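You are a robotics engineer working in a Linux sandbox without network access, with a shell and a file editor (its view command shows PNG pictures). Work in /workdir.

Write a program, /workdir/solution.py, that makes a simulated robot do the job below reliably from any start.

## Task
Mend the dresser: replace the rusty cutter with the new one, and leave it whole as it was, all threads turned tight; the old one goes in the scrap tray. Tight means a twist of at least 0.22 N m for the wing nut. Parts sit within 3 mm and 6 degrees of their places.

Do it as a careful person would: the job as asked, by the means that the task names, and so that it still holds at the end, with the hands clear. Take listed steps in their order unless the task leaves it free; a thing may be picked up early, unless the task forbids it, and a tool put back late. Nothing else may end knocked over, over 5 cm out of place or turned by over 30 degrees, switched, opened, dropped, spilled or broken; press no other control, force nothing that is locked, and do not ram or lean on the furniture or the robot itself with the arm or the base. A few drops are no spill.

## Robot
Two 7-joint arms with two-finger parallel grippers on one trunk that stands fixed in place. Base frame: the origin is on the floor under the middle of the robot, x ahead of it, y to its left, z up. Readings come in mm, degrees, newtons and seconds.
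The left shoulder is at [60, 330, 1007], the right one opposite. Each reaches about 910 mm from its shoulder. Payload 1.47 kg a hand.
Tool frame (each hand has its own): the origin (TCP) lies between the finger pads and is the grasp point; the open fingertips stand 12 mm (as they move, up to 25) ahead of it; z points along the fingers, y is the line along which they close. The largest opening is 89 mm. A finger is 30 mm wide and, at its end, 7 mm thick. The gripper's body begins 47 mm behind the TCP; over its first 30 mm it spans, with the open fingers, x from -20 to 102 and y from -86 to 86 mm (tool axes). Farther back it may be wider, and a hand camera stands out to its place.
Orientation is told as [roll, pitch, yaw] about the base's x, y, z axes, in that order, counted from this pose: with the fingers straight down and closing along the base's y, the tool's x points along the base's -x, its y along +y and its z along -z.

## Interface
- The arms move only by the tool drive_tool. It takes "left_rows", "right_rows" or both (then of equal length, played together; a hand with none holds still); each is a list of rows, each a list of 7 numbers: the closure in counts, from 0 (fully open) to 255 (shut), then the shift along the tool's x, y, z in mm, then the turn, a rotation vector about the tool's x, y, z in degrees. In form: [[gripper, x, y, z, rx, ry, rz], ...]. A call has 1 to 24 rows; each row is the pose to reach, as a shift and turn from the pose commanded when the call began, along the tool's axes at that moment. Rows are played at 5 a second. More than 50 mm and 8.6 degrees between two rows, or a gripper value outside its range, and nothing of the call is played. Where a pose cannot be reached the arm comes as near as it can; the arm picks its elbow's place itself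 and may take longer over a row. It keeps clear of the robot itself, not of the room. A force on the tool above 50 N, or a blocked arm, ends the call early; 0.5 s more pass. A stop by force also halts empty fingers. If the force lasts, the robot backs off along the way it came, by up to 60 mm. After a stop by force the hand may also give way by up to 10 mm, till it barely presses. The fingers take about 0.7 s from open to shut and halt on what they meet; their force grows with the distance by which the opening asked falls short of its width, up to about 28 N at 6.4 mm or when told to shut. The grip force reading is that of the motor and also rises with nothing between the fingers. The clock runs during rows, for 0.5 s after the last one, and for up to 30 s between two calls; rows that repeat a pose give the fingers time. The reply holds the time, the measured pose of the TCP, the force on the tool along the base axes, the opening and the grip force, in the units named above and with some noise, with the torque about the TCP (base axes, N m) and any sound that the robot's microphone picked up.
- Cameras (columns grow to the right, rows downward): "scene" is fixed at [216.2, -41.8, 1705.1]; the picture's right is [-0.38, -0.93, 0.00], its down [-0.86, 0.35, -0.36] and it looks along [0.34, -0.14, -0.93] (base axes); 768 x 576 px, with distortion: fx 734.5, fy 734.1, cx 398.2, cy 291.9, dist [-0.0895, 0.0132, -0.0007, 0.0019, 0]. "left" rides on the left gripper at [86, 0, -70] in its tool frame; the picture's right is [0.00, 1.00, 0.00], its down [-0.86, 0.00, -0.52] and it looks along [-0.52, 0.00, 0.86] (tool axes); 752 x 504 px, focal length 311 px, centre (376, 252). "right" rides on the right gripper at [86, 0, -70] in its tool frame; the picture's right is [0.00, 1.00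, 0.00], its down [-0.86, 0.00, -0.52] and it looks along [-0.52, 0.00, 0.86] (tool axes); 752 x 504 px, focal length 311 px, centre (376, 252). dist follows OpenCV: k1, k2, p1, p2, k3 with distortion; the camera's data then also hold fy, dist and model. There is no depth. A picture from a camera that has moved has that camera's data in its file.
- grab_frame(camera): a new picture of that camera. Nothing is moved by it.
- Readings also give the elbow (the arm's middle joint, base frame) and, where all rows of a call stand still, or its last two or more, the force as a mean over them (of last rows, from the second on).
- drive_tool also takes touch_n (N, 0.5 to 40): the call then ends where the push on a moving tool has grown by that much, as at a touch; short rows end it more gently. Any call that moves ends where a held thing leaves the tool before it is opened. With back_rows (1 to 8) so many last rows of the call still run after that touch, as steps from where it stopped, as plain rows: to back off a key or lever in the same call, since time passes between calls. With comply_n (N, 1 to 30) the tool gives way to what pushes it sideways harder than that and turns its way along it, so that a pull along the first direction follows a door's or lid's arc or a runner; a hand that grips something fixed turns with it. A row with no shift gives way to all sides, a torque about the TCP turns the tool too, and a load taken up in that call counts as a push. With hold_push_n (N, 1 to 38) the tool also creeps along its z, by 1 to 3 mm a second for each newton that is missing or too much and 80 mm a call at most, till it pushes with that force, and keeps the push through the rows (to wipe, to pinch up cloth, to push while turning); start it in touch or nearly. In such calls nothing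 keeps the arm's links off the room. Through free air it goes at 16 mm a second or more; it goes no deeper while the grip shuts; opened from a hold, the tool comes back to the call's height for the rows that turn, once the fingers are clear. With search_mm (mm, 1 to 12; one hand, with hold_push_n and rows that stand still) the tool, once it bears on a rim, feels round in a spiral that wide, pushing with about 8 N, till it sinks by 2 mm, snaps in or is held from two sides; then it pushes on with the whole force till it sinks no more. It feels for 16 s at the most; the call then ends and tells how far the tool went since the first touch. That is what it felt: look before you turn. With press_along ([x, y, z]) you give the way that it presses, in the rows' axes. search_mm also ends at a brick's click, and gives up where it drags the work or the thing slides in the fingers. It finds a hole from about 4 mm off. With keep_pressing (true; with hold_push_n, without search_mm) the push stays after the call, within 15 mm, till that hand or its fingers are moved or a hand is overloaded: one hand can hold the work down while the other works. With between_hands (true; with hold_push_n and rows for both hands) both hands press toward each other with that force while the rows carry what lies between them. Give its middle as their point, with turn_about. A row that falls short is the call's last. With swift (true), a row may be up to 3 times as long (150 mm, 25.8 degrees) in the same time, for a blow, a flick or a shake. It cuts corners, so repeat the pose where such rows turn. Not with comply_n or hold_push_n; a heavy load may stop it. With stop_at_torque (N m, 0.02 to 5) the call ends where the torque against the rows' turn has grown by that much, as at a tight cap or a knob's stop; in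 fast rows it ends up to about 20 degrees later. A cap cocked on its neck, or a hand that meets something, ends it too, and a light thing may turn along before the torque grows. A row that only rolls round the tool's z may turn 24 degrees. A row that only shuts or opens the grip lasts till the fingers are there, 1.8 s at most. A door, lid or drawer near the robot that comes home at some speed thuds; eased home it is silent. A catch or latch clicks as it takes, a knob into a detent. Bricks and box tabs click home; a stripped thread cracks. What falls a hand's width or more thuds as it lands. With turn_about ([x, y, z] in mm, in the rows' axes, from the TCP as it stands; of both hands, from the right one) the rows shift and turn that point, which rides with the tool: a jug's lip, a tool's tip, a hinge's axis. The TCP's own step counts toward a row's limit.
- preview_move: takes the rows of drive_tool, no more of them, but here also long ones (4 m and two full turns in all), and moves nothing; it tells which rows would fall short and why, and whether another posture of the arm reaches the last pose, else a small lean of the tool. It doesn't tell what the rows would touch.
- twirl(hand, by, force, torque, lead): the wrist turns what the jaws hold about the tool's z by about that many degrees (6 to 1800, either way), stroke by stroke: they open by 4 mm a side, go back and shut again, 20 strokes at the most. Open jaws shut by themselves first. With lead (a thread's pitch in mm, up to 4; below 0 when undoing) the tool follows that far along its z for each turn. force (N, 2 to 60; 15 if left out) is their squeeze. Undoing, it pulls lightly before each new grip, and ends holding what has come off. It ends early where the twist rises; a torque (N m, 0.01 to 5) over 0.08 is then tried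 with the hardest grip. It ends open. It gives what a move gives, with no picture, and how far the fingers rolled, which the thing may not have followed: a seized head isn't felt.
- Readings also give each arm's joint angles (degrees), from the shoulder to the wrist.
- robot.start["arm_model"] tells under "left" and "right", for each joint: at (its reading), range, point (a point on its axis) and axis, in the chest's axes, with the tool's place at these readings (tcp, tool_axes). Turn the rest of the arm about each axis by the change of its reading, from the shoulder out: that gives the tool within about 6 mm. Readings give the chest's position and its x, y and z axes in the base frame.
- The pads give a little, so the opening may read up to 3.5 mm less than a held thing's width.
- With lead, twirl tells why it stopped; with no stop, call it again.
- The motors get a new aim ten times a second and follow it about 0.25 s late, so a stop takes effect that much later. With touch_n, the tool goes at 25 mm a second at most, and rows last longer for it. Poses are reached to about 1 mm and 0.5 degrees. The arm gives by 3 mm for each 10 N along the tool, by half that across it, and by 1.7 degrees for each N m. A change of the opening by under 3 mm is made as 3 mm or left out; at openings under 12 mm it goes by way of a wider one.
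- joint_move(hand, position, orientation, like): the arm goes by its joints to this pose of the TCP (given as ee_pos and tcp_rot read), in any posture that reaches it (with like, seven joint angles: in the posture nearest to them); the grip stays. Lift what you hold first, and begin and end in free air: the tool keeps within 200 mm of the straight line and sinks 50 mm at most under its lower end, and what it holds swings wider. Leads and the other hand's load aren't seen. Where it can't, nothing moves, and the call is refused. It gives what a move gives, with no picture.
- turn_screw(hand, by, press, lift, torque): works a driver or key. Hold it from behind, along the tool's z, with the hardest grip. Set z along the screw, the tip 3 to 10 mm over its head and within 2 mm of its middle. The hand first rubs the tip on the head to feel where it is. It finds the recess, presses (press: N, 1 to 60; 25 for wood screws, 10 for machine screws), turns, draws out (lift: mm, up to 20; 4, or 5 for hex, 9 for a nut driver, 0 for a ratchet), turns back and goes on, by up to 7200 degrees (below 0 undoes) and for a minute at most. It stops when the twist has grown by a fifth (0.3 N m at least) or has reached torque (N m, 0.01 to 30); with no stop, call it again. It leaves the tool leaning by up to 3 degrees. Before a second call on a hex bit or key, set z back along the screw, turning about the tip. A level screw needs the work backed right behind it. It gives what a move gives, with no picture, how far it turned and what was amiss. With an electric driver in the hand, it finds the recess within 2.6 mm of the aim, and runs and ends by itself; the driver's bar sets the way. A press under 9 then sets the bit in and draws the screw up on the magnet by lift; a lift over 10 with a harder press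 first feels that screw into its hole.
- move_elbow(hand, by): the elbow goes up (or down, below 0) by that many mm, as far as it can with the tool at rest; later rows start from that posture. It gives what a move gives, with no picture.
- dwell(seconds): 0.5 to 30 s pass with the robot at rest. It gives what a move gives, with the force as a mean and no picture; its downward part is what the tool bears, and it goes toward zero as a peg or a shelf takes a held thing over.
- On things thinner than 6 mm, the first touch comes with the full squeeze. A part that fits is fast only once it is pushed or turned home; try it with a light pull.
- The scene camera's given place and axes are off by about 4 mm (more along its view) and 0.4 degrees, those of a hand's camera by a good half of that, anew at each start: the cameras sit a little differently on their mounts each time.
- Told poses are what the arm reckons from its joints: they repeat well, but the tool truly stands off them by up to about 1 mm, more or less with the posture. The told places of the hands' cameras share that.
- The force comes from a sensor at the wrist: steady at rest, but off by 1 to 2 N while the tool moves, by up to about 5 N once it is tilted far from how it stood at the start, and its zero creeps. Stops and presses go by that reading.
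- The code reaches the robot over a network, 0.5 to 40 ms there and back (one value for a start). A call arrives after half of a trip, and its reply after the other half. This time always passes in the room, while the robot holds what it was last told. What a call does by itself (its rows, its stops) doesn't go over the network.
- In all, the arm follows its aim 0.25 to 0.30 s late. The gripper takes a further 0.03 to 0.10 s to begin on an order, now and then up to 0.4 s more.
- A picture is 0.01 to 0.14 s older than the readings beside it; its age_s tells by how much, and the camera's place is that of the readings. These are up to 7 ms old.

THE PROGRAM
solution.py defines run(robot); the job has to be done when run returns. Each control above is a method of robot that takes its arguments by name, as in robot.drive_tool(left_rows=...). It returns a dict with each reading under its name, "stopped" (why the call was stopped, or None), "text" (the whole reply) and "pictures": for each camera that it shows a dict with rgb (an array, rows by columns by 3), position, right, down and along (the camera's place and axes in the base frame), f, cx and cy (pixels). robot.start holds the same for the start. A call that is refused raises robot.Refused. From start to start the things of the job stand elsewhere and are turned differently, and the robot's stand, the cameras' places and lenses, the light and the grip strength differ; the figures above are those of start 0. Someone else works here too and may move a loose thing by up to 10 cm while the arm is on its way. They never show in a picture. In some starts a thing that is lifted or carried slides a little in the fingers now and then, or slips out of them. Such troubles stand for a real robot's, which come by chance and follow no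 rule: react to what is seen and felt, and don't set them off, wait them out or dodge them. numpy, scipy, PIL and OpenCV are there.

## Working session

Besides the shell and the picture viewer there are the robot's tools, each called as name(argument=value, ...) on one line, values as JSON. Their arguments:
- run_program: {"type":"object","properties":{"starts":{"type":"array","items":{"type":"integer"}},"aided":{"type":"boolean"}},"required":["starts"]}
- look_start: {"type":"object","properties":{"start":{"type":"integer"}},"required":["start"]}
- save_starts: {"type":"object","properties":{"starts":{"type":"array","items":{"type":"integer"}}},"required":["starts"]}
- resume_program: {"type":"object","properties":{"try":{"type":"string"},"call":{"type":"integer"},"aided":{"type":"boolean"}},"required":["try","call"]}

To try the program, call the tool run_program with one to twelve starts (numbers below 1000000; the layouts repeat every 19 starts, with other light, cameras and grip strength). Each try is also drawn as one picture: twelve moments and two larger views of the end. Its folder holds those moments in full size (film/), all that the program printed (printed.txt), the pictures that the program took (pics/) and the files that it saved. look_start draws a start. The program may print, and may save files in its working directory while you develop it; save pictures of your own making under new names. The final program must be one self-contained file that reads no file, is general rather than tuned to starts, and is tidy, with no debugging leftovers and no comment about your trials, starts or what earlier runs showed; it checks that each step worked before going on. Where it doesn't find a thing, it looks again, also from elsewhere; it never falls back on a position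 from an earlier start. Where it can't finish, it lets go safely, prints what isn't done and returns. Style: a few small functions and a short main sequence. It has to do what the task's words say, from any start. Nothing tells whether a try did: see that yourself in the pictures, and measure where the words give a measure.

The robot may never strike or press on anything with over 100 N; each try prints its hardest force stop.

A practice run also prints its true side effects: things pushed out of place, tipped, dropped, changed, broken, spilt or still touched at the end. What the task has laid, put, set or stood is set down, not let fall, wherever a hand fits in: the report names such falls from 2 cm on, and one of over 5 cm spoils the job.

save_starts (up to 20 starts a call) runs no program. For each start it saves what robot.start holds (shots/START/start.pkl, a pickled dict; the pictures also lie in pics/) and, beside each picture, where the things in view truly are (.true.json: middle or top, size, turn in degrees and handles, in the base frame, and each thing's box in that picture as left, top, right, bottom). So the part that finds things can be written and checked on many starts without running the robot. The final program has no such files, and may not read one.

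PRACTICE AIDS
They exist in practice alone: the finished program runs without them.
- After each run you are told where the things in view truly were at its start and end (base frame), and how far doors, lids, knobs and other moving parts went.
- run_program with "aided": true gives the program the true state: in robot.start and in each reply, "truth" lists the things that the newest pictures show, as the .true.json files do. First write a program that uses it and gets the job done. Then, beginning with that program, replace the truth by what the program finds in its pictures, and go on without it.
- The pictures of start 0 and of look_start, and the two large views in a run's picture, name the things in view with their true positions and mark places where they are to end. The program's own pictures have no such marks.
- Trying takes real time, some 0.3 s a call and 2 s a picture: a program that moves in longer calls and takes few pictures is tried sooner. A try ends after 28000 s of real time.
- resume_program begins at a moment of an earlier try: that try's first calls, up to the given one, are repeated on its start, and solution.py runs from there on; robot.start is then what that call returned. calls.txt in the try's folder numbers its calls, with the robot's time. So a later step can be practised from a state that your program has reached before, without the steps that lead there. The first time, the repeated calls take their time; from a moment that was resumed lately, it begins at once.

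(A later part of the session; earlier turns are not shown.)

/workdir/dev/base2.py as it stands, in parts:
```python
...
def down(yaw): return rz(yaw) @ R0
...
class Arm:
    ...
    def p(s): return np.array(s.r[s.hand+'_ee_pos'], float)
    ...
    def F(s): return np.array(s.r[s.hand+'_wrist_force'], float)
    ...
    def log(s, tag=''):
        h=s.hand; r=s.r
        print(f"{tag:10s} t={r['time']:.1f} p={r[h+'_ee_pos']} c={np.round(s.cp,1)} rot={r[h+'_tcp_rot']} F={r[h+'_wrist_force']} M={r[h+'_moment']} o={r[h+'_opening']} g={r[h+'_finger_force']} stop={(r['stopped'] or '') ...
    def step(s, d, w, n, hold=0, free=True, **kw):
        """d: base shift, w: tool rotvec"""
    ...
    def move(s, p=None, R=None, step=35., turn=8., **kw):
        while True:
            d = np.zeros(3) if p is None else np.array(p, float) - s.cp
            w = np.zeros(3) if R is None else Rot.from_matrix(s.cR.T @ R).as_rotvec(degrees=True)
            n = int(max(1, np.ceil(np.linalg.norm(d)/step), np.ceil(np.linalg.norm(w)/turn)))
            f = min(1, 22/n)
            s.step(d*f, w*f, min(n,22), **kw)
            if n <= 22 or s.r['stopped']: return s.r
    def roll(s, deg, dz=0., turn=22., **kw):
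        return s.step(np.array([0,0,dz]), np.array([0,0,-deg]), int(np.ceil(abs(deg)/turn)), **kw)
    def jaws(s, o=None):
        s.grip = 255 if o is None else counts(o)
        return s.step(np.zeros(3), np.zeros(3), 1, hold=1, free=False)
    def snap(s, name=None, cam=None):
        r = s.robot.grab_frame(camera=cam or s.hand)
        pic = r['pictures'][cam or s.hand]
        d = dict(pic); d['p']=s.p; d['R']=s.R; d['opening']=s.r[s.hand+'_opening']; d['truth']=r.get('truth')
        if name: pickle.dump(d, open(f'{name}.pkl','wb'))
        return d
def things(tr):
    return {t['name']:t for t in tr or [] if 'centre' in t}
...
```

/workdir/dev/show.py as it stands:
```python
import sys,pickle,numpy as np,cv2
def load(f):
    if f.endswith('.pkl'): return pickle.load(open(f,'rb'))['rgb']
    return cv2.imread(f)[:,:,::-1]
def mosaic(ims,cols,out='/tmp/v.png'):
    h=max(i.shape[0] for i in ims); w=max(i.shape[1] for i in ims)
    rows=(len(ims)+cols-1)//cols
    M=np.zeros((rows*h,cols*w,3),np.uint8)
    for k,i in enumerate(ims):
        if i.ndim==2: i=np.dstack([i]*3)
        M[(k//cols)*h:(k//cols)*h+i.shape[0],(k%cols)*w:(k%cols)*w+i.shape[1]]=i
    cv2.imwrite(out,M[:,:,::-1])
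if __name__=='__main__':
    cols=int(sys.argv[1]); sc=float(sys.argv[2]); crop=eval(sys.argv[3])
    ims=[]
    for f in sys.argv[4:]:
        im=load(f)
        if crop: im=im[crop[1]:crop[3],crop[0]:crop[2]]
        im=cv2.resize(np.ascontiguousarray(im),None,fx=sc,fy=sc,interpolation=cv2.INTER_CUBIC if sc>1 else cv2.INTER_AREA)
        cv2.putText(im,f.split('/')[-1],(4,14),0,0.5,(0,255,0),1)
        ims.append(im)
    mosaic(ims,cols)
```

resume_program(try="runs/005_start0", call=179, aided=true)

```text
start 0: the program ran to its end; ended at 405 s after 184 calls; force stops 2, the hardest at 63 N; side effects: wd nut is still touched; picture: runs/007_start0/film.png
truly, at the start (base frame, mm): new cutter middle [466.0, -275.0, 770.0], turned 118.0 degrees; side plate middle [610.0, -130.0, 828.0], turned -90.0 degrees; wing nut middle [610.0, -148.0, 842.0], turned -90.0 degrees; rusty cutter middle [610.0, -148.0, 814.0], turned -90.0 degrees; scrap tray top [582.0, -278.0, 764.0], turned 124.0 degrees; scrap tray middle [582.0, -278.0, 774.0], turned 124.0 degrees
truly, at the end (base frame, mm): new cutter middle [610.0, -148.0, 834.0], turned 118.0 degrees; side plate middle [546.0, -81.0, 764.0], turned -91.0 degrees; wing nut middle [610.0, -151.0, 863.0], turned -91.0 degrees; rusty cutter middle [610.0, -148.0, 814.0], turned -90.0 degrees; scrap tray top [582.0, -278.0, 764.0], turned 124.0 degrees; scrap tray middle [582.0, -278.0, 774.0], turned 124.0 degrees; leaflet middle [795.0, -134.0, 893.0], turned -94.0 degrees; microfibre cloth middle [621.0, 279.0, 763.0], its own corners [[447.0, 440.0, 763.0], [462.0, 116.0, 764.0], [785.0, 125.0, 763.0], [770.0, 448.0, 765.0]], 100% lying open
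1] c=[ 613.  -148.   874.1] rot=[-0.3, 0.1, -89.8] F=[0.5, 0.4, 0.4] M=[-0.07, 0.08, 0.01] o=16.8 g=27.8 stop=stopped in row 5 (right hand): the force on the tool changed stops so far=2, the hardest at 63 N
(-1, 0)    t=370.1 p=[609.1, -148.1, 871.1] c=[ 609.  -148.   871.1] rot=[0.2, -0.1, -90.3] F=[0.8, 0.4, 0.4] M=[-0.05, 0.07, 0.01] o=16.8 g=27.3 stop=stopped in row 6 (right hand): the force on the tool changed stops so far=2, the hardest at 63 N
(-2, 0)    t=374.4 p=[609.1, -148.3, 871.2] c=[ 608.1 -147.9  871.2] rot=[0.0, 0.1, -89.8] F=[1.2, 0.2, 1.1] M=[-0.05, 0.05, 0.01] o=16.8 g=27.9 stop=stopped in row 7 (right hand): the force on the tool changed stops so far=2, the hardest at 63 N
(-3, 0)    t=378.7 p=[608.8, -148.1, 871.2] c=[ 607.1 -148.   871.2] rot=[0.4, 0.1, -90.0] F=[3.0, -0.2, -0.2] M=[-0.08, 0.02, 0.0] o=16.8 g=27.7 stop=stopped in row 7 (right hand): the force on the tool changed stops so far=2, the hardest at 63 N
(0, 1)     t=384.4 p=[609.8, -147.4, 871.0] c=[ 609.9 -147.1  871. ] rot=[0.2, 0.1, -90.4] F=[0.8, 0.3, 0.7] M=[-0.06, 0.07, 0.02] o=16.8 g=28.2 stop=stopped in row 6 (right hand): the force on the tool changed stops so far=2, the hardest at 63 N
(0, 2)     t=388.4 p=[610.6, -147.3, 872.7] c=[ 610.1 -146.1  872.7] rot=[0.0, 0.0, -89.9] F=[0.0, -0.1, 0.4] M=[-0.09, 0.08, 0.01] o=16.8 g=27.9 stop=stopped in row 6 (right hand): the force on the tool changed stops so far=2, the hardest at 63 N
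(0, 3)     t=392.0 p=[610.3, -144.8, 873.9] c=[ 610.  -145.   873.9] rot=[0.1, 0.0, -89.9] F=[0.3, 0.1, 0.7] M=[-0.03, 0.07, 0.0] o=16.8 g=28.0 stop=stopped in row 3 (right hand): the force on the tool changed stops so far=2, the hardest at 63 N
(0, -1)    t=396.2 p=[610.1, -149.1, 871.0] c=[ 609.9 -149.   871. ] rot=[0.1, 0.0, -89.9] F=[0.5, 0.3, 0.6] M=[-0.03, 0.08, 0.0] o=16.8 g=28.1 stop=stopped in row 7 (right hand): the force on the tool changed stops so far=2, the hardest at 63 N
(0, -2)    t=400.5 p=[609.8, -148.8, 871.0] c=[ 609.9 -150.   871. ] rot=[0.0, -0.2, -90.3] F=[0.5, 0.7, 0.7] M=[-0.02, 0.06, 0.01] o=16.8 g=27.5 stop=stopped in row 6 (right hand): the force on the tool changed stops so far=2, the hardest at 63 N
(0, -3)    t=404.4 p=[610.4, -150.7, 874.1] c=[ 610.  -151.   874.1] rot=[-0.1, -0.2, -90.3] F=[0.4, 0.3, 0.7] M=[-0.06, 0.05, 0.01] o=16.8 g=27.4 stop=stopped in row 5 (right hand): the force on the tool changed stops so far=2, the hardest at 63 N
      TRUE wing nut [610.0, -151.0, 863.0] -91.0 0 [852.0, 873.0]
```

```bash
cd /workdir; sed -e 's/stop=stopped in row/STOP/; s/(right hand).*//; s/ c=\[[^]]*\]//; s/ M=\[[^]]*\]//; s/ g=[0-9.]*//; s/ t=[0-9.]*//' runs/007_start0/printed.txt | head -40
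```

```text
new        p=[470.9, -222.3, 787.9] rot=[-0.1, -0.1, -90.1] F=[0.3, 0.2, -0.1] o=37.6 stop= stops so far=2, the hardest at 63 N
      TRUE new cutter [610.0, -148.0, 867.0] 118.0 0 [857.0, 877.0]
(0, 0)     p=[610.1, -147.9, 863.9] rot=[0.0, 0.0, -89.9] F=[0.3, 0.0, -1.3] o=37.6 stop= stops so far=2, the hardest at 63 N
(1, 0)     p=[610.5, -147.9, 863.9] rot=[0.0, 0.0, -89.9] F=[0.1, 0.0, -1.1] o=37.6 stop= stops so far=2, the hardest at 63 N
(2, 0)     p=[611.6, -147.8, 874.2] rot=[0.0, 0.0, -89.9] F=[-0.4, -0.2, -0.3] o=37.6 STOP 5 
(3, 0)     p=[613.4, -148.0, 875.0] rot=[0.0, 0.0, -90.4] F=[0.4, 0.2, 0.1] o=37.6 STOP 5 
(-1, 0)    p=[609.3, -148.0, 863.9] rot=[0.0, 0.0, -89.9] F=[0.3, -0.1, -1.2] o=37.6 stop= stops so far=2, the hardest at 63 N
(-2, 0)    p=[609.1, -148.0, 865.2] rot=[0.3, 0.1, -89.9] F=[3.8, 1.0, 0.0] o=37.6 stop= stops so far=2, the hardest at 63 N
(-3, 0)    p=[608.0, -148.0, 874.2] rot=[0.2, 0.0, -89.9] F=[2.0, 0.6, -0.2] o=37.6 STOP 7 
(0, 1)     p=[610.0, -147.3, 863.9] rot=[0.0, 0.0, -90.4] F=[0.4, 0.0, -1.0] o=37.6 stop= stops so far=2, the hardest at 63 N
(0, 2)     p=[609.7, -147.1, 864.5] rot=[0.1, -0.1, -89.9] F=[1.2, -2.9, 0.0] o=37.6 stop= stops so far=2, the hardest at 63 N
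(0, 3)     p=[609.9, -144.5, 875.1] rot=[0.1, 0.0, -89.9] F=[0.6, 0.0, 0.2] o=37.6 STOP 5 
(0, -1)    p=[609.8, -148.5, 864.9] rot=[0.1, 0.1, -89.8] F=[0.6, 2.4, -0.6] o=37.6 stop= stops so far=2, the hardest at 63 N
(0, -2)    p=[609.9, -148.9, 873.4] rot=[0.2, 0.2, -89.9] F=[0.1, 1.5, 0.9] o=37.6 STOP 7 
(0, -3)    p=[610.5, -150.8, 874.9] rot=[0.1, 0.1, -90.0] F=[0.9, 0.0, 0.0] o=37.6 STOP 5 
      TRUE new cutter [610.0, -149.0, 862.0] 118.0 0 [852.0, 872.0]
rim        p=[613.5, -145.8, 874.9] rot=[0.1, 0.0, -90.0] F=[0.8, 0.2, 0.0] o=37.6 STOP 4 
search     p=[610.1, -147.2, 851.9] rot=[-0.3, -0.3, -90.0] F=[0.5, 0.0, 0.4] o=37.6 STOP 4 
: [[1.0, 0.0, 0.0], [0.0, 1.0, 0.0], [0.0, 0.0, 1.0]]
stops so far: 2, the hardest at 63 N
stopped in row 4 
seat       p=[610.1, -147.2, 851.9] rot=[-0.3, -0.3, -90.0] F=[0.4, 0.2, 0.2] o=37.6 STOP 3 
      TRUE new cutter [610.0, -148.0, 834.0] 118.0 0 [824.0, 844.0]
plate      p=[481.1, -29.9, 786.9] rot=[0.0, 0.0, -90.1] F=[0.7, 0.2, 0.1] o=30.0 stop= stops so far=2, the hardest at 63 N
      TRUE side plate [546.0, -81.0, 764.0] -91.0 0 [760.0, 768.0]
(0, 0)     p=[610.0, -128.6, 868.5] rot=[0.0, 0.0, -90.1] F=[0.8, 0.8, 0.6] o=0.0 STOP 8 
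(1, 0)     p=[611.1, -129.5, 871.5] rot=[0.0, -0.1, -90.1] F=[0.5, 0.2, 0.5] o=0.0 STOP 5 
(2, 0)     p=[612.3, -128.8, 868.5] rot=[0.0, 0.0, -90.1] F=[0.4, 0.5, 0.7] o=0.0 STOP 7 
(-1, 0)    p=[609.5, -128.9, 869.9] rot=[0.0, 0.0, -90.1] F=[0.2, 0.7, 0.2] o=0.0 STOP 6 
(-2, 0)    p=[608.3, -130.1, 871.3] rot=[0.0, -0.1, -90.1] F=[0.3, 0.5, 0.7] o=0.0 STOP 6 
(0, 1)     p=[610.3, -128.6, 868.5] rot=[0.0, 0.0, -90.1] F=[0.5, 0.5, 0.6] o=0.0 STOP 8 
(0, 2)     p=[609.8, -127.9, 868.4] rot=[-0.1, -0.1, -90.0] F=[0.4, 0.3, 0.3] o=0.0 STOP 8 
(0, -1)    p=[609.7, -130.5, 871.6] rot=[-0.1, -0.1, -90.0] F=[0.1, 0.3, 0.8] o=0.0 STOP 5 
(0, -2)    p=[610.0, -131.7, 871.5] rot=[-0.1, -0.1, -90.0] F=[0.4, 0.3, 0.4] o=0.0 STOP 6 
      TRUE side plate [546.0, -81.0, 764.0] -91.0 0 [760.0, 768.0]
seat       p=[609.7, -129.8, 871.5] rot=[-0.1, -0.1, -90.0] F=[0.5, 0.3, 0.5] o=0.0 STOP 6 
      TRUE side plate [546.0, -81.0, 764.0] -91.0 0 [760.0, 768.0]
nut        p=[481.5, -129.9, 787.1] rot=[0.0, 0.2, -83.1] F=[0.6, 0.3, 0.4] o=16.8 stop= stops so far=2, the hardest at 63 N
      TRUE wing nut [610.0, -148.0, 867.0] -90.0 0 [857.0, 878.0]
(0, 0)     p=[610.3, -147.9, 871.3] rot=[0.3, -0.1, -90.2] F=[0.5, 0.6, 0.1] o=16.8 STOP 7 
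```

```bash
cd /workdir; diff <(head -179 runs/007_start0/calls.txt) runs/005_start0/calls.txt | head -20; grep -n -i "stop" runs/007_start0/calls.txt | head; python3 dev/show.py 1 0.75 None runs/007_start0/film.png
```

```text
125,179c125,179
< 125 152.3 s drive_tool
< 126 153.5 s drive_tool
< 127 155.6 s drive_tool
< 128 157.0 s drive_tool
< 129 157.8 s drive_tool
< 130 159.1 s drive_tool
< 131 159.2 s grab_frame
< 132 160.4 s drive_tool
< 133 162.0 s drive_tool
< 134 162.0 s grab_frame
< 135 163.0 s drive_tool
< 136 163.8 s drive_tool
< 137 163.8 s grab_frame
< 138 165.1 s drive_tool
< 139 165.9 s drive_tool
< 140 166.9 s drive_tool
< 141 166.9 s grab_frame
< 142 168.3 s drive_tool
< 143 168.3 s grab_frame
```

View /tmp/v.png

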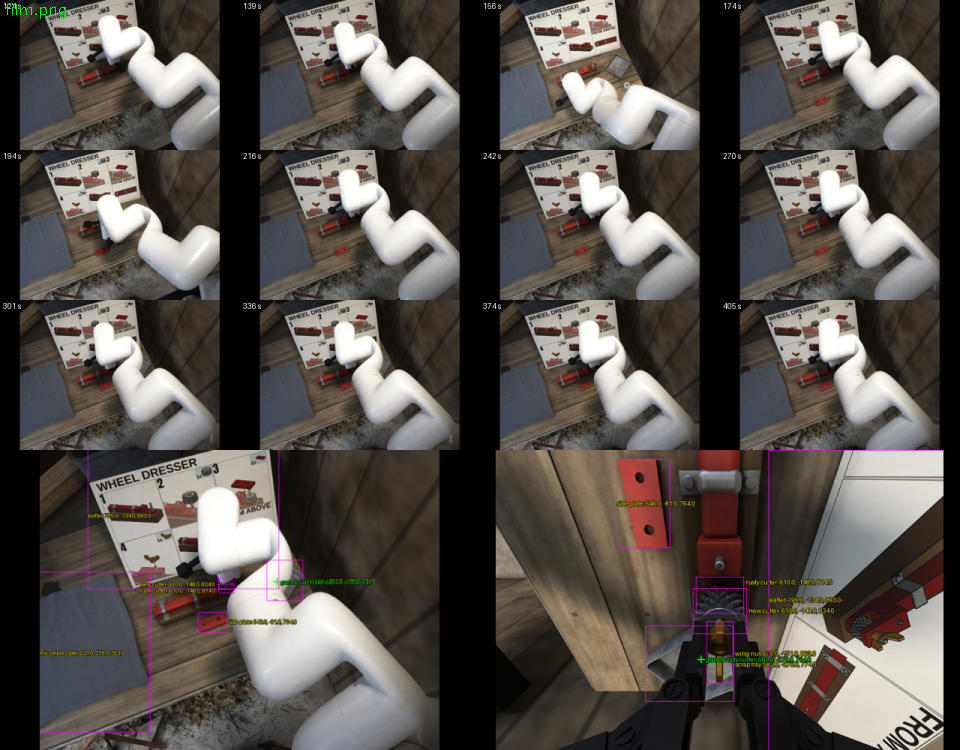

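```bash
cd /workdir/dev; cat > e6.py <<'EOF'
NAMES={'nut':'wing nut','plate':'side plate','old':'rusty cutter','new':'new cutter','tray':'scrap tray'}
GRIP={'nut':(17,50,27),'plate':(30,52,26.3),'old':(38,58,28),'new':(38,58,28)}
class Job:
    def __init__(s,robot):
        s.robot=robot; s.T=things(robot.start['truth']); s.n=0
        L=Arm(robot,'left'); L.move([350,330,1100]); s.A=Arm(robot,'right')
    def look(s,tag):
        s.n+=1; d=s.A.snap(f'{s.n:02d}_{tag}'); s.seen=things(d['truth']); s.T.update(s.seen); return d
    def get(s,k): return s.T[NAMES[k]]
    def yaw_to(s,yaw):
        A=s.A; cur=np.degrees(np.arctan2(-A.cR[1,0],-A.cR[0,0])); cur=(cur+5)%360-5
        if abs(yaw-cur)>20: A.roll(yaw-cur)
        return down(yaw)
    def held(s,k):
        A=s.A; s.look(k+'_held'); t=s.get(k)
        ok=A.o>GRIP[k][0]-5
        print('   held',k,ok,'rel',np.round(A.R.T@(np.array(t['centre'])-A.p),1),'yaw',t['yaw'],'tool',A.r['right_tcp_rot'][2],'tilt',t['tilt'],t['centre'], 'o',A.o, A.r['right_finger_force'])
        if not ok: A.log('LOST')
        return ok
    def carry(s,k,p,R=None):
        A=s.A; A.move(p,R,step=20)
        if A.r['stopped']: print('   STOP',k,A.r['stopped'],[ (a,b) for a,b in A.r.items() if 'sound' in a])
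        return not A.r['stopped']
    def put(s,k,xy,z,yaw=270):
        A=s.A
        if not (s.held(k) and s.carry(k,[*xy,A.cp[2]],s.yaw_to(yaw)) and s.carry(k,[*xy,z+GRIP[k][2]+30]) and s.held(k)): return False
        if not s.carry(k,[*xy,z+GRIP[k][2]+10]): return False
        A.move([*xy,z+GRIP[k][2]-8],touch_n=3,step=1.5,free=False); A.log('set '+k)
        A.jaws(GRIP[k][1]); A.move([*xy,z+60]); s.look(k+'_set'); A.move([*xy,880]); return True
    def pick(s,k):
        A=s.A
        for attempt in range(4):
            t=s.get(k); c=np.array(t['centre'])
            if t['tilt']%180>10 and t['tilt']%180<170: print('   LYING',t); A.jaws(89); A.move([c[0],c[1],880]); s.look(k+'_lying'); return False
            yaw=270 if k in('old','new') else (t['yaw']-150)%180+150
            if k=='new' and c[0]>s.S[0]+30: yaw=40
            A.jaws(89); A.move([A.cp[0],A.cp[1],885]); R=s.yaw_to(yaw); A.move([c[0],c[1],885],R); s.look(k+'_over')
            A.jaws(GRIP[k][1]+4); A.move([c[0],c[1],825],R,touch_n=8,step=5); s.look(k+'_near')
            if NAMES[k] not in s.seen or np.linalg.norm(np.array(s.get(k)['centre'])-c)>2: print('   MOVED',k,c,s.get(k)['centre']); continue
            A.move([c[0],c[1],t['foot_top_z'][0]+GRIP[k][2]],R,touch_n=5,step=5); A.jaws(); A.log('grip '+k)
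            if s.held(k) and s.carry(k,[c[0],c[1],885]) and s.held(k): return True
        return False
    def fit(s,k,z):
        A=s.A; P=s.S+([0,18] if k=='plate' else [0,0])
        if not s.carry(k,[*P,885],s.yaw_to(270)) or not s.held(k): return False
        t=s.get(k); off=np.array(t['centre'])-A.p
        R=down(270)
        if k=='plate': R=down(270-((t['yaw']+90+90)%180-90))
        xy=P-off[:2]; h=A.p[2]-t['foot_top_z'][0]
        A.move([*xy,851+h],R,step=5); s.look(k+'_aim')
        A.move([*xy,z+h-3],R,touch_n=6,step=1.5 if k!='new' else 2.5,free=False); A.log('fit '+k)
        if A.p[2]-h>z+2:
            A.step(np.zeros(3),np.zeros(3),4,hold_push_n=8,search_mm=4); A.log('search'); print(A.r['stopped'])
        s.look(k+'_fit'); print('    ',s.get(k))
        return A.p[2]-h<z+2
def run(robot):
    J=Job(robot); A=J.A
    S=J.S=np.array(J.get('nut')['centre'][:2]) if 'wing nut' in J.T else np.array(J.get('old')['centre'][:2])
    A.move([S[0]-120,S[1]-10,1050]); J.look('surveyA')
    A.move([S[0],S[1],890]); J.look('head0')
    for y in (90,180,270):
        A.move([S[0],S[1],885],J.yaw_to(y)); J.look(f'head{y}')
    A.move([S[0]-50,S[1]+60,1010]); J.look('surveyB');  A.move([S[0]-50,S[1]-60,1010]); J.look('surveyC')
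    A.move([S[0],S[1],885]); J.yaw_to(90); A.jaws(54); A.move([*S,859.5],down(90),step=6)
    for k in range(16):
        A.jaws(); A.roll(180,dz=0.62,free=False)
        if k>=9:
            z=A.p[2]; A.step(np.array([0,0,3.]),np.zeros(3),2,hold=2,free=False); f=A.F[2]; print('  stroke',k,A.p[2]-z,A.F)
            if A.p[2]-z>1.5 and f>-2: break
            A.step(np.array([0,0,-3.]),np.zeros(3),1,free=False)
        A.jaws(54); A.roll(-180)
    A.move([*S,885],step=4,free=False); A.log('nut off')
    obst=[(np.array(J.get('tray')['centre'][:2]),75),(np.array(J.get('new')['centre'][:2]),20)]
    def spot():
        C=[S+[x,y] for x in (-90,-120,-150,-180) for y in range(-60,200,20)]
        c=max(C,key=lambda c:min(65,min(np.linalg.norm(c-p)-r for p,r in obst))-0.03*np.linalg.norm(c-S)); obst.append((c,30)); return c
    J.put('nut',spot(),760)
    A.jaws(52); A.move([*(S+[0,18]),885],J.yaw_to(270)); J.look('plate_on'); A.move([*(S+[0,18]),850.3],step=5); A.jaws(); A.log('plate'); J.held('plate')
    J.carry('plate',[*(S+[0,18]),880]); J.put('plate',spot(),760)
    A.jaws(58); A.move([*S,885],J.yaw_to(270)); J.look('old_on'); A.move([*S,832],step=8); A.jaws(); A.log('old'); J.held('old')
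    A.move([*S,882],step=5,free=False)
    for k in range(3):
        t=J.get('tray'); yaw=(t['yaw']-225)%90+225
        if J.put('old',t['centre'][:2],764,yaw) or not J.pick('old'): break
    A.jaws(89); A.move([*S,885],J.yaw_to(270)); J.look('bare')
    for k,z in (('new',804),('plate',824),('nut',839.5)):
        for attempt in range(3):
            if not J.pick(k): return
            if J.fit(k,z): break
        else: return
        if k!='nut': A.jaws(GRIP[k][1]); A.move([A.cp[0],A.cp[1],885],step=10); J.look(k+'_done')
    for k in range(18):
        A.roll(-180,dz=-0.62,free=False,turn=12,stop_at_torque=0.15); A.log(f'turn{k}')
        if A.r['stopped']: break
        A.jaws(54); A.roll(180); A.jaws()
    for k in range(8):
        A.step(np.zeros(3),np.array([0,0,4.]),2,hold=4,free=False); A.log('tighten')
        if A.r['right_moment'][2]>0.4: break
    J.look('tight'); print(J.get('nut'))
    A.jaws(60); A.move([*S,900]); J.look('end')
EOF
cat base2.py e6.py > ../solution.py
```

```text
(no output)
```

run_program(starts=[1,2,3,4], aided=true)

```text
start 1: the program ran to its end; ended at 369 s after 248 calls; force stops 0; side effects: none; picture: runs/008_start1/film.png
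truly, at the start (base frame, mm): new cutter middle [521.0, -283.0, 770.0], turned 95.0 degrees; side plate middle [610.0, -130.0, 828.0], turned -90.0 degrees; wing nut middle [610.0, -148.0, 842.0], turned -90.0 degrees; rusty cutter middle [610.0, -148.0, 814.0], turned -90.0 degrees; scrap tray top [501.0, -132.0, 764.0], turned -109.0 degrees; scrap tray middle [501.0, -132.0, 774.0], turned -109.0 degrees; microfibre cloth middle [621.0, 279.0, 763.0], its own corners [[447.0, 440.0, 763.0], [462.0, 116.0, 764.0], [785.0, 125.0, 763.0], [770.0, 448.0, 765.0]], 100% lying open
truly, at the end (base frame, mm): new cutter middle [610.0, -148.0, 814.0], turned 95.0 degrees; side plate middle [610.0, -131.0, 828.0], turned -90.0 degrees; wing nut middle [610.0, -148.0, 842.0], turned 47.0 degrees; rusty cutter middle [501.0, -131.0, 774.0], turned -109.0 degrees; scrap tray top [501.0, -132.0, 764.0], turned -109.0 degrees; scrap tray middle [501.0, -132.0, 774.0], turned -109.0 degrees; leaflet middle [876.0, -130.0, 893.0], turned -94.0 degrees; microfibre cloth middle [621.0, 279.0, 763.0], its own corners [[447.0, 440.0, 763.0], [462.0, 116.0, 764.0], [785.0, 125.0, 763.0], [770.0, 448.0, 765.0]], 100% lying open
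05] o=16.7 g=27.8 stop=
turn6      t=301.8 p=[610.5, -146.3, 862.6] c=[ 610.4 -149.2  862.7] rot=[-0.3, -0.3, 90.0] F=[1.3, 3.5, 0.2] M=[0.09, 0.06, 0.04] o=16.7 g=27.8 stop=
turn7      t=310.4 p=[610.3, -146.5, 861.2] c=[ 610.4 -149.   862.2] rot=[-0.3, -0.5, 90.1] F=[2.3, 4.5, 0.1] M=[0.1, 0.01, 0.04] o=16.7 g=27.8 stop=
turn8      t=319.5 p=[610.4, -146.2, 861.4] c=[ 610.2 -149.1  861.5] rot=[-0.3, -0.6, 90.0] F=[1.5, 3.3, 0.2] M=[0.09, 0.02, 0.02] o=16.7 g=28.1 stop=
turn9      t=328.2 p=[610.4, -146.7, 860.3] c=[ 610.3 -149.   860.7] rot=[-0.3, -0.5, 90.0] F=[2.1, 3.2, 0.1] M=[0.06, 0.04, 0.04] o=16.5 g=28.3 stop=
turn10     t=336.9 p=[610.6, -145.8, 860.0] c=[ 610.4 -149.1  860.2] rot=[-0.2, -0.2, 89.8] F=[1.0, 3.5, 0.3] M=[0.11, 0.04, 0.04] o=16.5 g=28.1 stop=
turn11     t=345.6 p=[610.5, -146.5, 859.4] c=[ 610.4 -148.9  859.6] rot=[-0.1, -0.3, 89.9] F=[0.7, 4.6, 0.3] M=[0.05, 0.04, 0.04] o=16.5 g=27.6 stop=
turn12     t=352.6 p=[609.9, -148.7, 859.8] c=[ 610.3 -148.8  859.6] rot=[0.0, 0.1, -124.7] F=[0.1, 0.7, 0.3] M=[0.0, 0.04, -0.11] o=16.5 g=28.1 stop=stopped in row 4 (right hand): the torque grew by the amount
tighten    t=354.3 p=[609.9, -148.6, 859.8] c=[ 610.3 -148.8  859.6] rot=[-0.1, 0.1, -128.2] F=[0.6, 0.1, 0.1] M=[0.0, 0.06, 0.1] o=16.5 g=28.0 stop=
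tighten    t=356.1 p=[609.9, -148.5, 859.7] c=[ 610.3 -148.8  859.6] rot=[-0.1, 0.1, -132.2] F=[-0.3, 0.2, 0.3] M=[0.05, 0.04, 0.11] o=16.7 g=28.1 stop=
tighten    t=357.9 p=[610.0, -148.4, 859.7] c=[ 610.3 -148.8  859.6] rot=[-0.3, 0.1, -136.2] F=[1.4, -0.2, 0.1] M=[0.04, 0.15, 0.13] o=16.7 g=27.9 stop=
tighten    t=359.6 p=[610.0, -148.3, 859.7] c=[ 610.3 -148.8  859.6] rot=[-0.3, 0.0, -140.4] F=[-0.1, 0.2, 0.8] M=[0.07, 0.01, 0.21] o=16.7 g=27.7 stop=
tighten    t=361.4 p=[610.0, -148.3, 859.7] c=[ 610.3 -148.8  859.6] rot=[-0.4, -0.1, -144.0] F=[-0.7, 0.0, 1.6] M=[0.09, 0.18, 0.23] o=16.7 g=27.7 stop=
tighten    t=363.2 p=[610.0, -148.2, 859.7] c=[ 610.3 -148.8  859.6] rot=[-0.3, -0.2, -148.0] F=[2.3, -0.2, 0.2] M=[0.04, 0.13, 0.4] o=17.3 g=27.9 stop=
tighten    t=364.9 p=[610.0, -148.2, 859.7] c=[ 610.3 -148.8  859.6] rot=[-0.3, -0.1, -151.9] F=[0.0, 2.0, 0.2] M=[0.27, -0.02, 0.36] o=17.3 g=28.3 stop=
tighten    t=366.7 p=[610.3, -147.9, 859.9] c=[ 610.3 -148.8  859.6] rot=[-0.1, -0.1, -155.5] F=[1.4, 3.4, 0.2] M=[0.05, 0.19, 0.56] o=17.3 g=28.3 stop=
{'name': 'wing nut', 'centre': [610.0, -148.0, 842.0], 'size': [42.0, 17.0, 21.0], 'yaw': 47.0, 'tilt': 0, 'foot_top_z': [832.0, 853.0]}

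start 2: the program ran to its end; ended at 381 s after 251 calls; force stops 0; side effects: none; picture: runs/008_start2/film.png
truly, at the start (base frame, mm): new cutter middle [453.0, -342.0, 770.0], turned -50.0 degrees; side plate middle [560.0, -230.0, 828.0], turned -90.0 degrees; wing nut middle [560.0, -248.0, 842.0], turned -90.0 degrees; rusty cutter middle [560.0, -248.0, 814.0], turned -90.0 degrees; scrap tray top [563.0, -367.0, 764.0], turned 110.0 degrees; microfibre cloth middle [571.0, 179.0, 763.0], its own corners [[397.0, 340.0, 763.0], [412.0, 16.0, 764.0], [735.0, 25.0, 763.0], [720.0, 348.0, 765.0]], 100% lying open; scrap tray middle [563.0, -367.0, 774.0], turned 110.0 degrees
truly, at the end (base frame, mm): new cutter middle [560.0, -248.0, 814.0], turned -50.0 degrees; side plate middle [560.0, -230.0, 828.0], turned -90.0 degrees; wing nut middle [560.0, -248.0, 842.0], turned 53.0 degrees; rusty cutter middle [564.0, -367.0, 774.0], turned -70.0 degrees; scrap tray top [563.0, -367.0, 764.0], turned 110.0 degrees; scrap tray middle [563.0, -367.0, 774.0], turned 110.0 degrees; leaflet middle [782.0, -211.0, 893.0], turned -97.0 degrees; microfibre cloth middle [571.0, 179.0, 763.0], its own corners [[397.0, 340.0, 763.0], [412.0, 16.0, 764.0], [735.0, 25.0, 763.0], [720.0, 348.0, 765.0]], 100% lying open
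6      t=313.9 p=[559.5, -247.4, 860.1] c=[ 559.6 -247.8  860.4] rot=[0.0, 0.2, 90.1] F=[0.4, -0.1, -0.3] M=[0.1, -0.04, -0.02] o=16.9 g=23.2 stop=
turn7      t=323.4 p=[559.7, -247.8, 859.4] c=[ 559.6 -247.9  859.8] rot=[0.2, -0.1, 90.2] F=[-1.0, -0.5, -0.2] M=[0.13, -0.01, 0.0] o=16.6 g=22.6 stop=
turn8      t=332.4 p=[559.8, -247.2, 859.4] c=[ 559.8 -247.9  859.3] rot=[0.3, -0.1, 90.0] F=[-2.8, 1.6, -0.3] M=[0.17, -0.09, 0.02] o=16.6 g=23.6 stop=
turn9      t=341.0 p=[559.7, -247.4, 859.1] c=[ 559.9 -247.9  858.8] rot=[0.1, -0.3, 89.9] F=[-3.0, 1.0, -0.3] M=[0.12, -0.03, 0.04] o=16.6 g=22.3 stop=
turn10     t=349.4 p=[559.6, -247.3, 858.1] c=[ 559.9 -247.8  858.1] rot=[0.0, -0.1, 90.3] F=[0.1, 0.9, -0.4] M=[0.1, -0.07, 0.05] o=16.6 g=23.0 stop=
turn11     t=358.0 p=[559.7, -247.2, 857.8] c=[ 559.8 -247.9  857.6] rot=[0.2, -0.3, 89.9] F=[-2.9, 1.3, -0.1] M=[0.05, -0.04, 0.02] o=16.6 g=23.4 stop=
turn12     t=364.4 p=[559.5, -247.9, 857.5] c=[ 559.9 -247.9  857.5] rot=[-0.1, -0.1, -119.4] F=[0.5, 0.9, 0.2] M=[0.09, 0.02, -0.11] o=16.6 g=22.9 stop=stopped in row 4 (right hand): the torque grew by the amount
tighten    t=366.1 p=[559.4, -248.0, 857.5] c=[ 559.9 -247.9  857.5] rot=[-0.2, -0.1, -122.8] F=[-0.1, -0.3, 0.0] M=[0.02, -0.08, 0.1] o=16.6 g=22.4 stop=
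tighten    t=367.9 p=[559.5, -247.9, 857.4] c=[ 559.9 -247.9  857.5] rot=[-0.1, 0.0, -126.8] F=[0.9, -0.7, 0.0] M=[0.03, -0.03, 0.12] o=16.9 g=23.1 stop=
tighten    t=369.6 p=[559.5, -247.9, 857.4] c=[ 559.9 -247.9  857.5] rot=[-0.2, 0.0, -130.6] F=[-0.6, -0.6, 0.1] M=[0.19, 0.06, 0.08] o=16.9 g=22.6 stop=
tighten    t=371.4 p=[559.5, -247.9, 857.4] c=[ 559.9 -247.9  857.5] rot=[-0.2, 0.0, -134.6] F=[0.9, -0.9, -0.1] M=[0.06, 0.06, 0.16] o=16.9 g=23.0 stop=
tighten    t=373.2 p=[559.5, -247.9, 857.4] c=[ 559.9 -247.9  857.5] rot=[-0.2, -0.1, -138.5] F=[0.3, -0.9, -0.1] M=[0.18, 0.13, 0.15] o=16.9 g=22.7 stop=
tighten    t=374.9 p=[559.5, -247.9, 857.4] c=[ 559.9 -247.9  857.5] rot=[-0.3, 0.0, -142.5] F=[1.9, -1.3, -0.1] M=[0.06, 0.14, 0.27] o=16.9 g=23.1 stop=
tighten    t=376.7 p=[559.5, -247.9, 857.4] c=[ 559.9 -247.9  857.5] rot=[-0.3, -0.1, -146.5] F=[-1.6, -0.8, 0.8] M=[0.15, -0.12, 0.29] o=17.3 g=23.7 stop=
tighten    t=378.4 p=[559.6, -247.9, 857.4] c=[ 559.9 -247.9  857.5] rot=[-0.3, -0.1, -150.2] F=[-0.2, -0.9, 0.3] M=[0.22, -0.06, 0.34] o=17.3 g=22.9 stop=
{'name': 'wing nut', 'centre': [560.0, -248.0, 842.0], 'size': [42.0, 17.0, 21.0], 'yaw': 53.0, 'tilt': 0, 'foot_top_z': [832.0, 853.0]}

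start 3: the program ran to its end; ended at 367 s after 248 calls; force stops 0; side effects: none; picture: runs/008_start3/film.png
truly, at the start (base frame, mm): new cutter middle [493.0, -265.0, 770.0], turned 41.0 degrees; side plate middle [610.0, -180.0, 828.0], turned -90.0 degrees; wing nut middle [610.0, -198.0, 842.0], turned -90.0 degrees; rusty cutter middle [610.0, -198.0, 814.0], turned -90.0 degrees; scrap tray top [649.0, -292.0, 764.0], turned 89.0 degrees
truly, at the end (base frame, mm): new cutter middle [610.0, -198.0, 814.0], turned 42.0 degrees; side plate middle [610.0, -180.0, 828.0], turned -90.0 degrees; wing nut middle [610.0, -198.0, 842.0], turned 47.0 degrees; rusty cutter middle [649.0, -292.0, 774.0], turned -91.0 degrees; scrap tray top [649.0, -292.0, 764.0], turned 89.0 degrees; scrap tray middle [649.0, -292.0, 774.0], turned 89.0 degrees; leaflet middle [822.0, -177.0, 893.0], turned -92.0 degrees; microfibre cloth middle [621.0, 229.0, 763.0], its own corners [[447.0, 390.0, 763.0], [462.0, 66.0, 764.0], [785.0, 75.0, 763.0], [770.0, 398.0, 765.0]], 100% lying open
6 g=26.7 stop=
turn6      t=299.3 p=[610.2, -197.6, 859.1] c=[ 609.7 -198.   859.2] rot=[0.0, 0.0, 90.0] F=[0.2, 0.3, 0.0] M=[-0.09, 0.03, 0.01] o=16.6 g=27.1 stop=
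turn7      t=308.0 p=[610.2, -197.4, 859.0] c=[ 609.7 -197.9  858.6] rot=[0.1, 0.0, 89.9] F=[-0.8, 1.4, 0.0] M=[-0.01, 0.06, -0.01] o=16.6 g=27.3 stop=
turn8      t=316.8 p=[610.0, -197.8, 858.0] c=[ 609.7 -198.   857.9] rot=[0.0, -0.1, 89.8] F=[0.4, -0.1, 0.0] M=[-0.02, 0.08, -0.02] o=16.6 g=26.7 stop=
turn9      t=325.9 p=[609.9, -198.0, 857.2] c=[ 609.6 -198.   857.5] rot=[0.0, 0.0, 90.1] F=[-0.2, -0.4, 0.0] M=[-0.04, 0.0, 0.01] o=16.6 g=27.0 stop=
turn10     t=335.1 p=[609.9, -198.0, 857.3] c=[ 609.6 -198.1  856.8] rot=[0.0, 0.0, 90.0] F=[0.1, -0.4, -0.2] M=[-0.05, 0.02, -0.03] o=16.6 g=26.7 stop=
turn11     t=344.3 p=[609.8, -198.0, 857.2] c=[ 609.6 -198.   856.2] rot=[-0.2, -0.1, 90.0] F=[0.1, -0.1, 2.5] M=[0.0, 0.08, -0.04] o=16.6 g=24.2 stop=
turn12     t=350.6 p=[610.1, -197.7, 857.7] c=[ 609.7 -198.   856.1] rot=[0.0, 0.2, -124.5] F=[0.5, 0.5, 0.5] M=[-0.05, 0.03, -0.08] o=16.3 g=27.1 stop=stopped in row 4 (right hand): the torque grew by the amount
tighten    t=352.3 p=[610.1, -197.7, 857.7] c=[ 609.7 -198.   856.1] rot=[0.0, 0.2, -128.2] F=[1.0, 0.6, -0.5] M=[-0.15, -0.03, 0.11] o=16.6 g=26.7 stop=
tighten    t=354.1 p=[610.2, -197.7, 857.7] c=[ 609.7 -198.   856.1] rot=[0.0, 0.2, -132.1] F=[-0.9, -0.2, 0.5] M=[0.01, -0.01, 0.08] o=16.6 g=26.8 stop=
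tighten    t=355.9 p=[610.2, -197.7, 857.7] c=[ 609.7 -198.   856.1] rot=[0.0, 0.2, -136.0] F=[-1.1, -0.3, 1.0] M=[0.17, 0.09, 0.08] o=16.6 g=26.9 stop=
tighten    t=357.6 p=[610.1, -197.8, 857.7] c=[ 609.7 -198.   856.1] rot=[0.0, 0.2, -140.2] F=[0.2, 0.7, -0.3] M=[-0.19, -0.1, 0.24] o=16.6 g=26.5 stop=
tighten    t=359.4 p=[610.1, -197.8, 857.7] c=[ 609.7 -198.   856.1] rot=[0.0, 0.2, -144.2] F=[0.9, 0.6, -1.1] M=[-0.23, -0.1, 0.29] o=16.6 g=26.3 stop=
tighten    t=361.2 p=[610.1, -197.8, 857.7] c=[ 609.7 -198.   856.1] rot=[0.0, 0.3, -147.9] F=[-0.8, 0.0, 0.3] M=[0.1, 0.02, 0.22] o=16.6 g=26.7 stop=
tighten    t=362.9 p=[610.1, -197.8, 857.7] c=[ 609.7 -198.   856.1] rot=[0.0, 0.2, -151.6] F=[-1.4, -0.1, 1.0] M=[0.0, -0.06, 0.25] o=17.3 g=26.7 stop=
tighten    t=364.7 p=[610.1, -197.8, 857.7] c=[ 609.7 -198.   856.1] rot=[0.1, 0.2, -155.7] F=[-0.2, 0.4, 0.4] M=[-0.25, 0.18, 0.44] o=17.3 g=26.8 stop=
{'name': 'wing nut', 'centre': [610.0, -198.0, 842.0], 'size': [42.0, 17.0, 21.0], 'yaw': 48.0, 'tilt': 0, 'foot_top_z': [832.0, 853.0]}

start 4: the program ran to its end; ended at 214 s after 161 calls; force stops 0; side effects: pressed on wall right with the arm or base; picture: runs/008_start4/film.png
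truly, at the start (base frame, mm): new cutter middle [345.0, -265.0, 770.0], turned 177.0 degrees; side plate middle [510.0, -130.0, 828.0], turned -90.0 degrees; wing nut middle [510.0, -148.0, 842.0], turned -90.0 degrees; rusty cutter middle [510.0, -148.0, 814.0], turned -90.0 degrees; scrap tray top [525.0, -265.0, 764.0], turned -172.0 degrees; scrap tray middle [525.0, -265.0, 774.0], turned -172.0 degrees; microfibre cloth middle [521.0, 279.0, 763.0], its own corners [[347.0, 440.0, 763.0], [362.0, 116.0, 764.0], [685.0, 125.0, 763.0], [670.0, 448.0, 765.0]], 100% lying open; leaflet middle [762.0, -104.0, 893.0], turned -89.0 degrees
truly, at the end (base frame, mm): new cutter middle [345.0, -265.0, 770.0], turned 177.0 degrees; side plate middle [420.0, -48.0, 764.0], turned -90.0 degrees; wing nut middle [419.0, -151.0, 770.0], turned -84.0 degrees; rusty cutter middle [524.0, -265.0, 774.0], turned -82.0 degrees; scrap tray top [525.0, -265.0, 764.0], turned -172.0 degrees; scrap tray middle [525.0, -265.0, 774.0], turned -172.0 degrees; microfibre cloth middle [521.0, 279.0, 763.0], its own corners [[347.0, 440.0, 763.0], [362.0, 116.0, 764.0], [685.0, 125.0, 763.0], [670.0, 448.0, 765.0]], 100% lying open; leaflet middle [762.0, -104.0, 893.0], turned -89.0 degrees
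t 0 [524.0, -265.0, 803.0] o 37.6 27.5
set old    t=162.3 p=[525.3, -264.9, 792.6] c=[ 525.  -265.1  792.6] rot=[0.0, 0.0, -82.1] F=[0.1, 0.1, -0.1] M=[0.01, -0.01, 0.01] o=37.6 g=27.2 stop=stopped in row 10 (right hand): the force on the tool change stops so far=1
grip new   t=179.9 p=[398.3, -221.3, 844.0] c=[ 399.7 -226.2  851.1] rot=[-0.5, -3.1, -88.3] F=[0.3, 0.2, 0.2] M=[-0.02, 0.05, 0.0] o=0.0 g=22.6 stop= the right forearm leant on something, up to 30 N= hardest press of base, trunk or arm so far=58 N stops so far=4
   held new False rel [-38.  -53.9  76.6] yaw 177.0 tool -88.3 tilt 0 [345.0, -265.0, 770.0] o 0.0 22.6
LOST       t=179.9 p=[398.3, -221.3, 844.0] c=[ 399.7 -226.2  851.1] rot=[-0.5, -3.1, -88.3] F=[0.3, 0.2, 0.2] M=[-0.02, 0.05, 0.0] o=0.0 g=22.6 stop= the right forearm leant on something, up to 30 N= hardest press of base, trunk or arm so far=58 N stops so far=4
grip new   t=191.7 p=[368.3, -202.2, 825.8] c=[ 387.  -235.2  830.4] rot=[-1.3, -6.4, -85.3] F=[0.2, 0.0, 0.4] M=[0.0, 0.02, 0.0] o=0.0 g=22.5 stop= hardest press of base, trunk or arm so far=72 N stops so far=8
   held new False rel [-54.1 -26.9  62.8] yaw 177.0 tool -85.3 tilt 0 [345.0, -265.0, 770.0] o 0.0 22.5
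LOST       t=191.7 p=[368.3, -202.2, 825.8] c=[ 387.  -235.2  830.4] rot=[-1.3, -6.4, -85.3] F=[0.2, 0.0, 0.4] M=[0.0, 0.02, 0.0] o=0.0 g=22.5 stop= hardest press of base, trunk or arm so far=72 N stops so far=8
grip new   t=203.5 p=[336.2, -186.4, 815.9] c=[ 374.9 -243.8  817.6] rot=[-1.8, -9.3, -82.9] F=[0.5, 0.1, 0.4] M=[0.0, 0.06, -0.02] o=0.0 g=23.0 stop= hardest press of base, trunk or arm so far=72 N stops so far=12
   held new False rel [-70.6   0.8  58.1] yaw 177.0 tool -82.9 tilt 0 [345.0, -265.0, 770.0] o 0.0 23.0
LOST       t=203.5 p=[336.2, -186.4, 815.9] c=[ 374.9 -243.8  817.6] rot=[-1.8, -9.3, -82.9] F=[0.5, 0.1, 0.4] M=[0.0, 0.06, -0.02] o=0.0 g=23.0 stop= hardest press of base, trunk or arm so far=72 N stops so far=12
grip new   t=214.3 p=[319.2, -173.7, 820.3] c=[ 369.9 -247.3  821.6] rot=[-2.1, -11.7, -81.2] F=[0.4, 0.1, 0.6] M=[-0.01, 0.06, -0.02] o=0.0 g=22.6 stop= hardest press of base, trunk or arm so far=77 N stops so far=16
   held new False rel [-82.   14.   67.9] yaw 177.0 tool -81.2 tilt 0 [345.0, -265.0, 770.0] o 0.0 22.6
LOST       t=214.3 p=[319.2, -173.7, 820.3] c=[ 369.9 -247.3  821.6] rot=[-2.1, -11.7, -81.2] F=[0.4, 0.1, 0.6] M=[-0.01, 0.06, -0.02] o=0.0 g=22.6 stop= hardest press of base, trunk or arm so far=77 N stops so far=16
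```

```bash
cd /workdir; grep -h -E "held|MOVED|STOP|LYING|stroke|search" runs/008_start[123]/printed.txt | cut -c1-130 | head -34; grep -E "MOVED|STOP|LYING|search" runs/008*/printed.txt | cut -c1-200;  grep -h held runs/008_start*/printed.txt | grep -v "tilt 0"; python3 dev/show.py 1 0.8 None runs/008_start4/film.png
```

```text
  stroke 9 0.0 [ 5.3  1.6 -3.3]
  stroke 10 0.0 [ 5.5  1.3 -3.4]
  stroke 11 0.0 [ 6.4  1.4 -4.6]
  stroke 12 2.0 [ 3.7  0.8 -0.6]
   held nut True rel [-0.5 -0.8 17.6] yaw 74.0 tool -90.0 tilt 0 [609.0, -149.0, 867.0] o 16.5 27.9
   held nut True rel [-1.1 -0.4 17.4] yaw 75.0 tool -89.6 tilt 1 [519.0, 10.0, 799.0] o 16.5 28.2
   held plate True rel [ 0.  -1.4 22.5] yaw -90.0 tool -90.0 tilt 0 [609.0, -130.0, 828.0] o 30.0 28.0
   held plate True rel [ 0.  -0.5 23. ] yaw -90.0 tool -90.0 tilt 0 [609.0, -130.0, 857.0] o 30.0 28.4
   held plate True rel [-0.9 -0.2 22.1] yaw -90.0 tool -90.0 tilt 0 [430.0, -8.0, 795.0] o 30.0 27.8
   held old True rel [ 0.6 -0.6 17.4] yaw -90.0 tool -90.1 tilt 0 [610.0, -148.0, 814.0] o 37.5 27.4
   held old True rel [ 0.4 -0.5 17.8] yaw -90.0 tool -90.1 tilt 0 [610.0, -148.0, 864.0] o 37.5 27.4
   held old True rel [ 0.4 -0.8 16.6] yaw -109.0 tool -108.9 tilt 0 [501.0, -132.0, 805.0] o 37.5 27.8
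   held new True rel [-0.4 -0.8 17.7] yaw 95.0 tool -90.0 tilt 0 [520.0, -283.0, 770.0] o 37.3 28.1
   held new True rel [-0.8 -0.5 17.4] yaw 95.0 tool -90.0 tilt 0 [520.0, -284.0, 868.0] o 37.3 28.2
   held new True rel [-0.8 -0.7 17.9] yaw 95.0 tool -90.0 tilt 0 [610.0, -149.0, 867.0] o 37.3 27.6
   held plate True rel [-1.  -0.7 22.6] yaw -90.0 tool -90.1 tilt 0 [430.0, -8.0, 764.0] o 30.0 27.5
   held plate True rel [-1.1 -1.2 22.3] yaw -90.0 tool -90.1 tilt 0 [429.0, -9.0, 863.0] o 30.0 27.8
   held plate True rel [-0.5 -0.3 22.8] yaw -90.0 tool -90.0 tilt 0 [610.0, -130.0, 862.0] o 30.0 28.1
   held nut True rel [-0.4 -1.  16.1] yaw 75.0 tool -104.7 tilt 1 [518.0, 10.0, 771.0] o 16.7 28.0
   held nut True rel [ 0.8 -0.5 16.4] yaw 75.0 tool -104.8 tilt 1 [518.0, 11.0, 869.0] o 16.7 27.8
   held nut True rel [ 1.  -0.3 16.2] yaw 90.0 tool -89.8 tilt 1 [610.0, -146.0, 869.0] o 16.7 27.9
  stroke 9 0.0 [ 1.3  0.  -5.4]
  stroke 10 0.0 [ 2.8 -0.2 -6.5]
  stroke 11 0.0 [ 3.5  0.8 -6.1]
  stroke 12 3.1000000000000227 [-0.3 -0.7 -0.7]
   held nut True rel [-0.8 -0.1 16.6] yaw 89.0 tool -90.2 tilt 0 [560.0, -249.0, 868.0] o 16.9 23.1
   held nut True rel [-0.9  0.5 17. ] yaw 89.0 tool -89.7 tilt 0 [470.0, -250.0, 800.0] o 16.9 21.9
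   held plate True rel [ 0.   0.7 21.7] yaw -90.0 tool -90.2 tilt 0 [560.0, -230.0, 828.0] o 29.9 22.6
   held plate True rel [ 0.6 -0.  21.9] yaw -90.0 tool -90.2 tilt 0 [560.0, -230.0, 858.0] o 29.9 23.0
   held plate True rel [ 0.3  0.3 22.1] yaw -90.0 tool -90.2 tilt 0 [471.0, -148.0, 794.0] o 29.9 22.9
   held old True rel [-0.2  0.2 18. ] yaw -90.0 tool -90.1 tilt 0 [560.0, -248.0, 814.0] o 37.4 23.1
   held old True rel [-0.3 -0.3 17.5] yaw -90.0 tool -90.1 tilt 0 [560.0, -248.0, 865.0] o 37.4 23.2
   held old True rel [-0.1 -0.5 17.7] yaw -70.0 tool -70.0 tilt 0 [563.0, -368.0, 805.0] o 37.4 23.2
   held new True rel [-0.3 -0.1 17.7] yaw -50.0 tool -89.8 tilt 0 [453.0, -342.0, 770.0] o 36.7 22.9
runs/008_start2/printed.txt:search     t=234.4 p=[559.6, -229.6, 849.5] c=[ 559.6 -229.6  849.5] rot=[-0.1, -1.0, -89.7] F=[0.4, 1.4, 7.0] M=[-0.15, 0.02, 0.02] o=29.9 g=23.0 stop= the right tool went
   held nut True rel [-1.1 -0.4 17.4] yaw 75.0 tool -89.6 tilt 1 [519.0, 10.0, 799.0] o 16.5 28.2
   held nut True rel [-0.4 -1.  16.1] yaw 75.0 tool -104.7 tilt 1 [518.0, 10.0, 771.0] o 16.7 28.0
   held nut True rel [ 0.8 -0.5 16.4] yaw 75.0 tool -104.8 tilt 1 [518.0, 11.0, 869.0] o 16.7 27.8
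   held nut True rel [ 1.  -0.3 16.2] yaw 90.0 tool -89.8 tilt 1 [610.0, -146.0, 869.0] o 16.7 27.9
   held nut True rel [-0.   0.5 14.6] yaw 89.0 tool -91.2 tilt 1 [470.0, -248.0, 771.0] o 16.9 23.6
   held nut True rel [-0.6  0.4 15.3] yaw 89.0 tool -91.2 tilt 1 [470.0, -249.0, 869.0] o 16.9 23.1
   held nut True rel [ 0.6 -0.1 15.4] yaw 80.0 tool -100.0 tilt 1 [520.0, -178.0, 870.0] o 16.6 27.0
   held nut True rel [ 0.2  0.4 16.1] yaw 90.0 tool -90.1 tilt 1 [611.0, -198.0, 869.0] o 16.6 26.8
   held nut True rel [-1.9 -0.3 16.3] yaw -84.0 tool -90.0 tilt 1 [509.0, -150.0, 868.0] o 16.8 28.2
   held nut True rel [-2.5 -0.7 16.7] yaw -84.0 tool -89.7 tilt 1 [419.0, -151.0, 800.0] o 16.8 27.3
```

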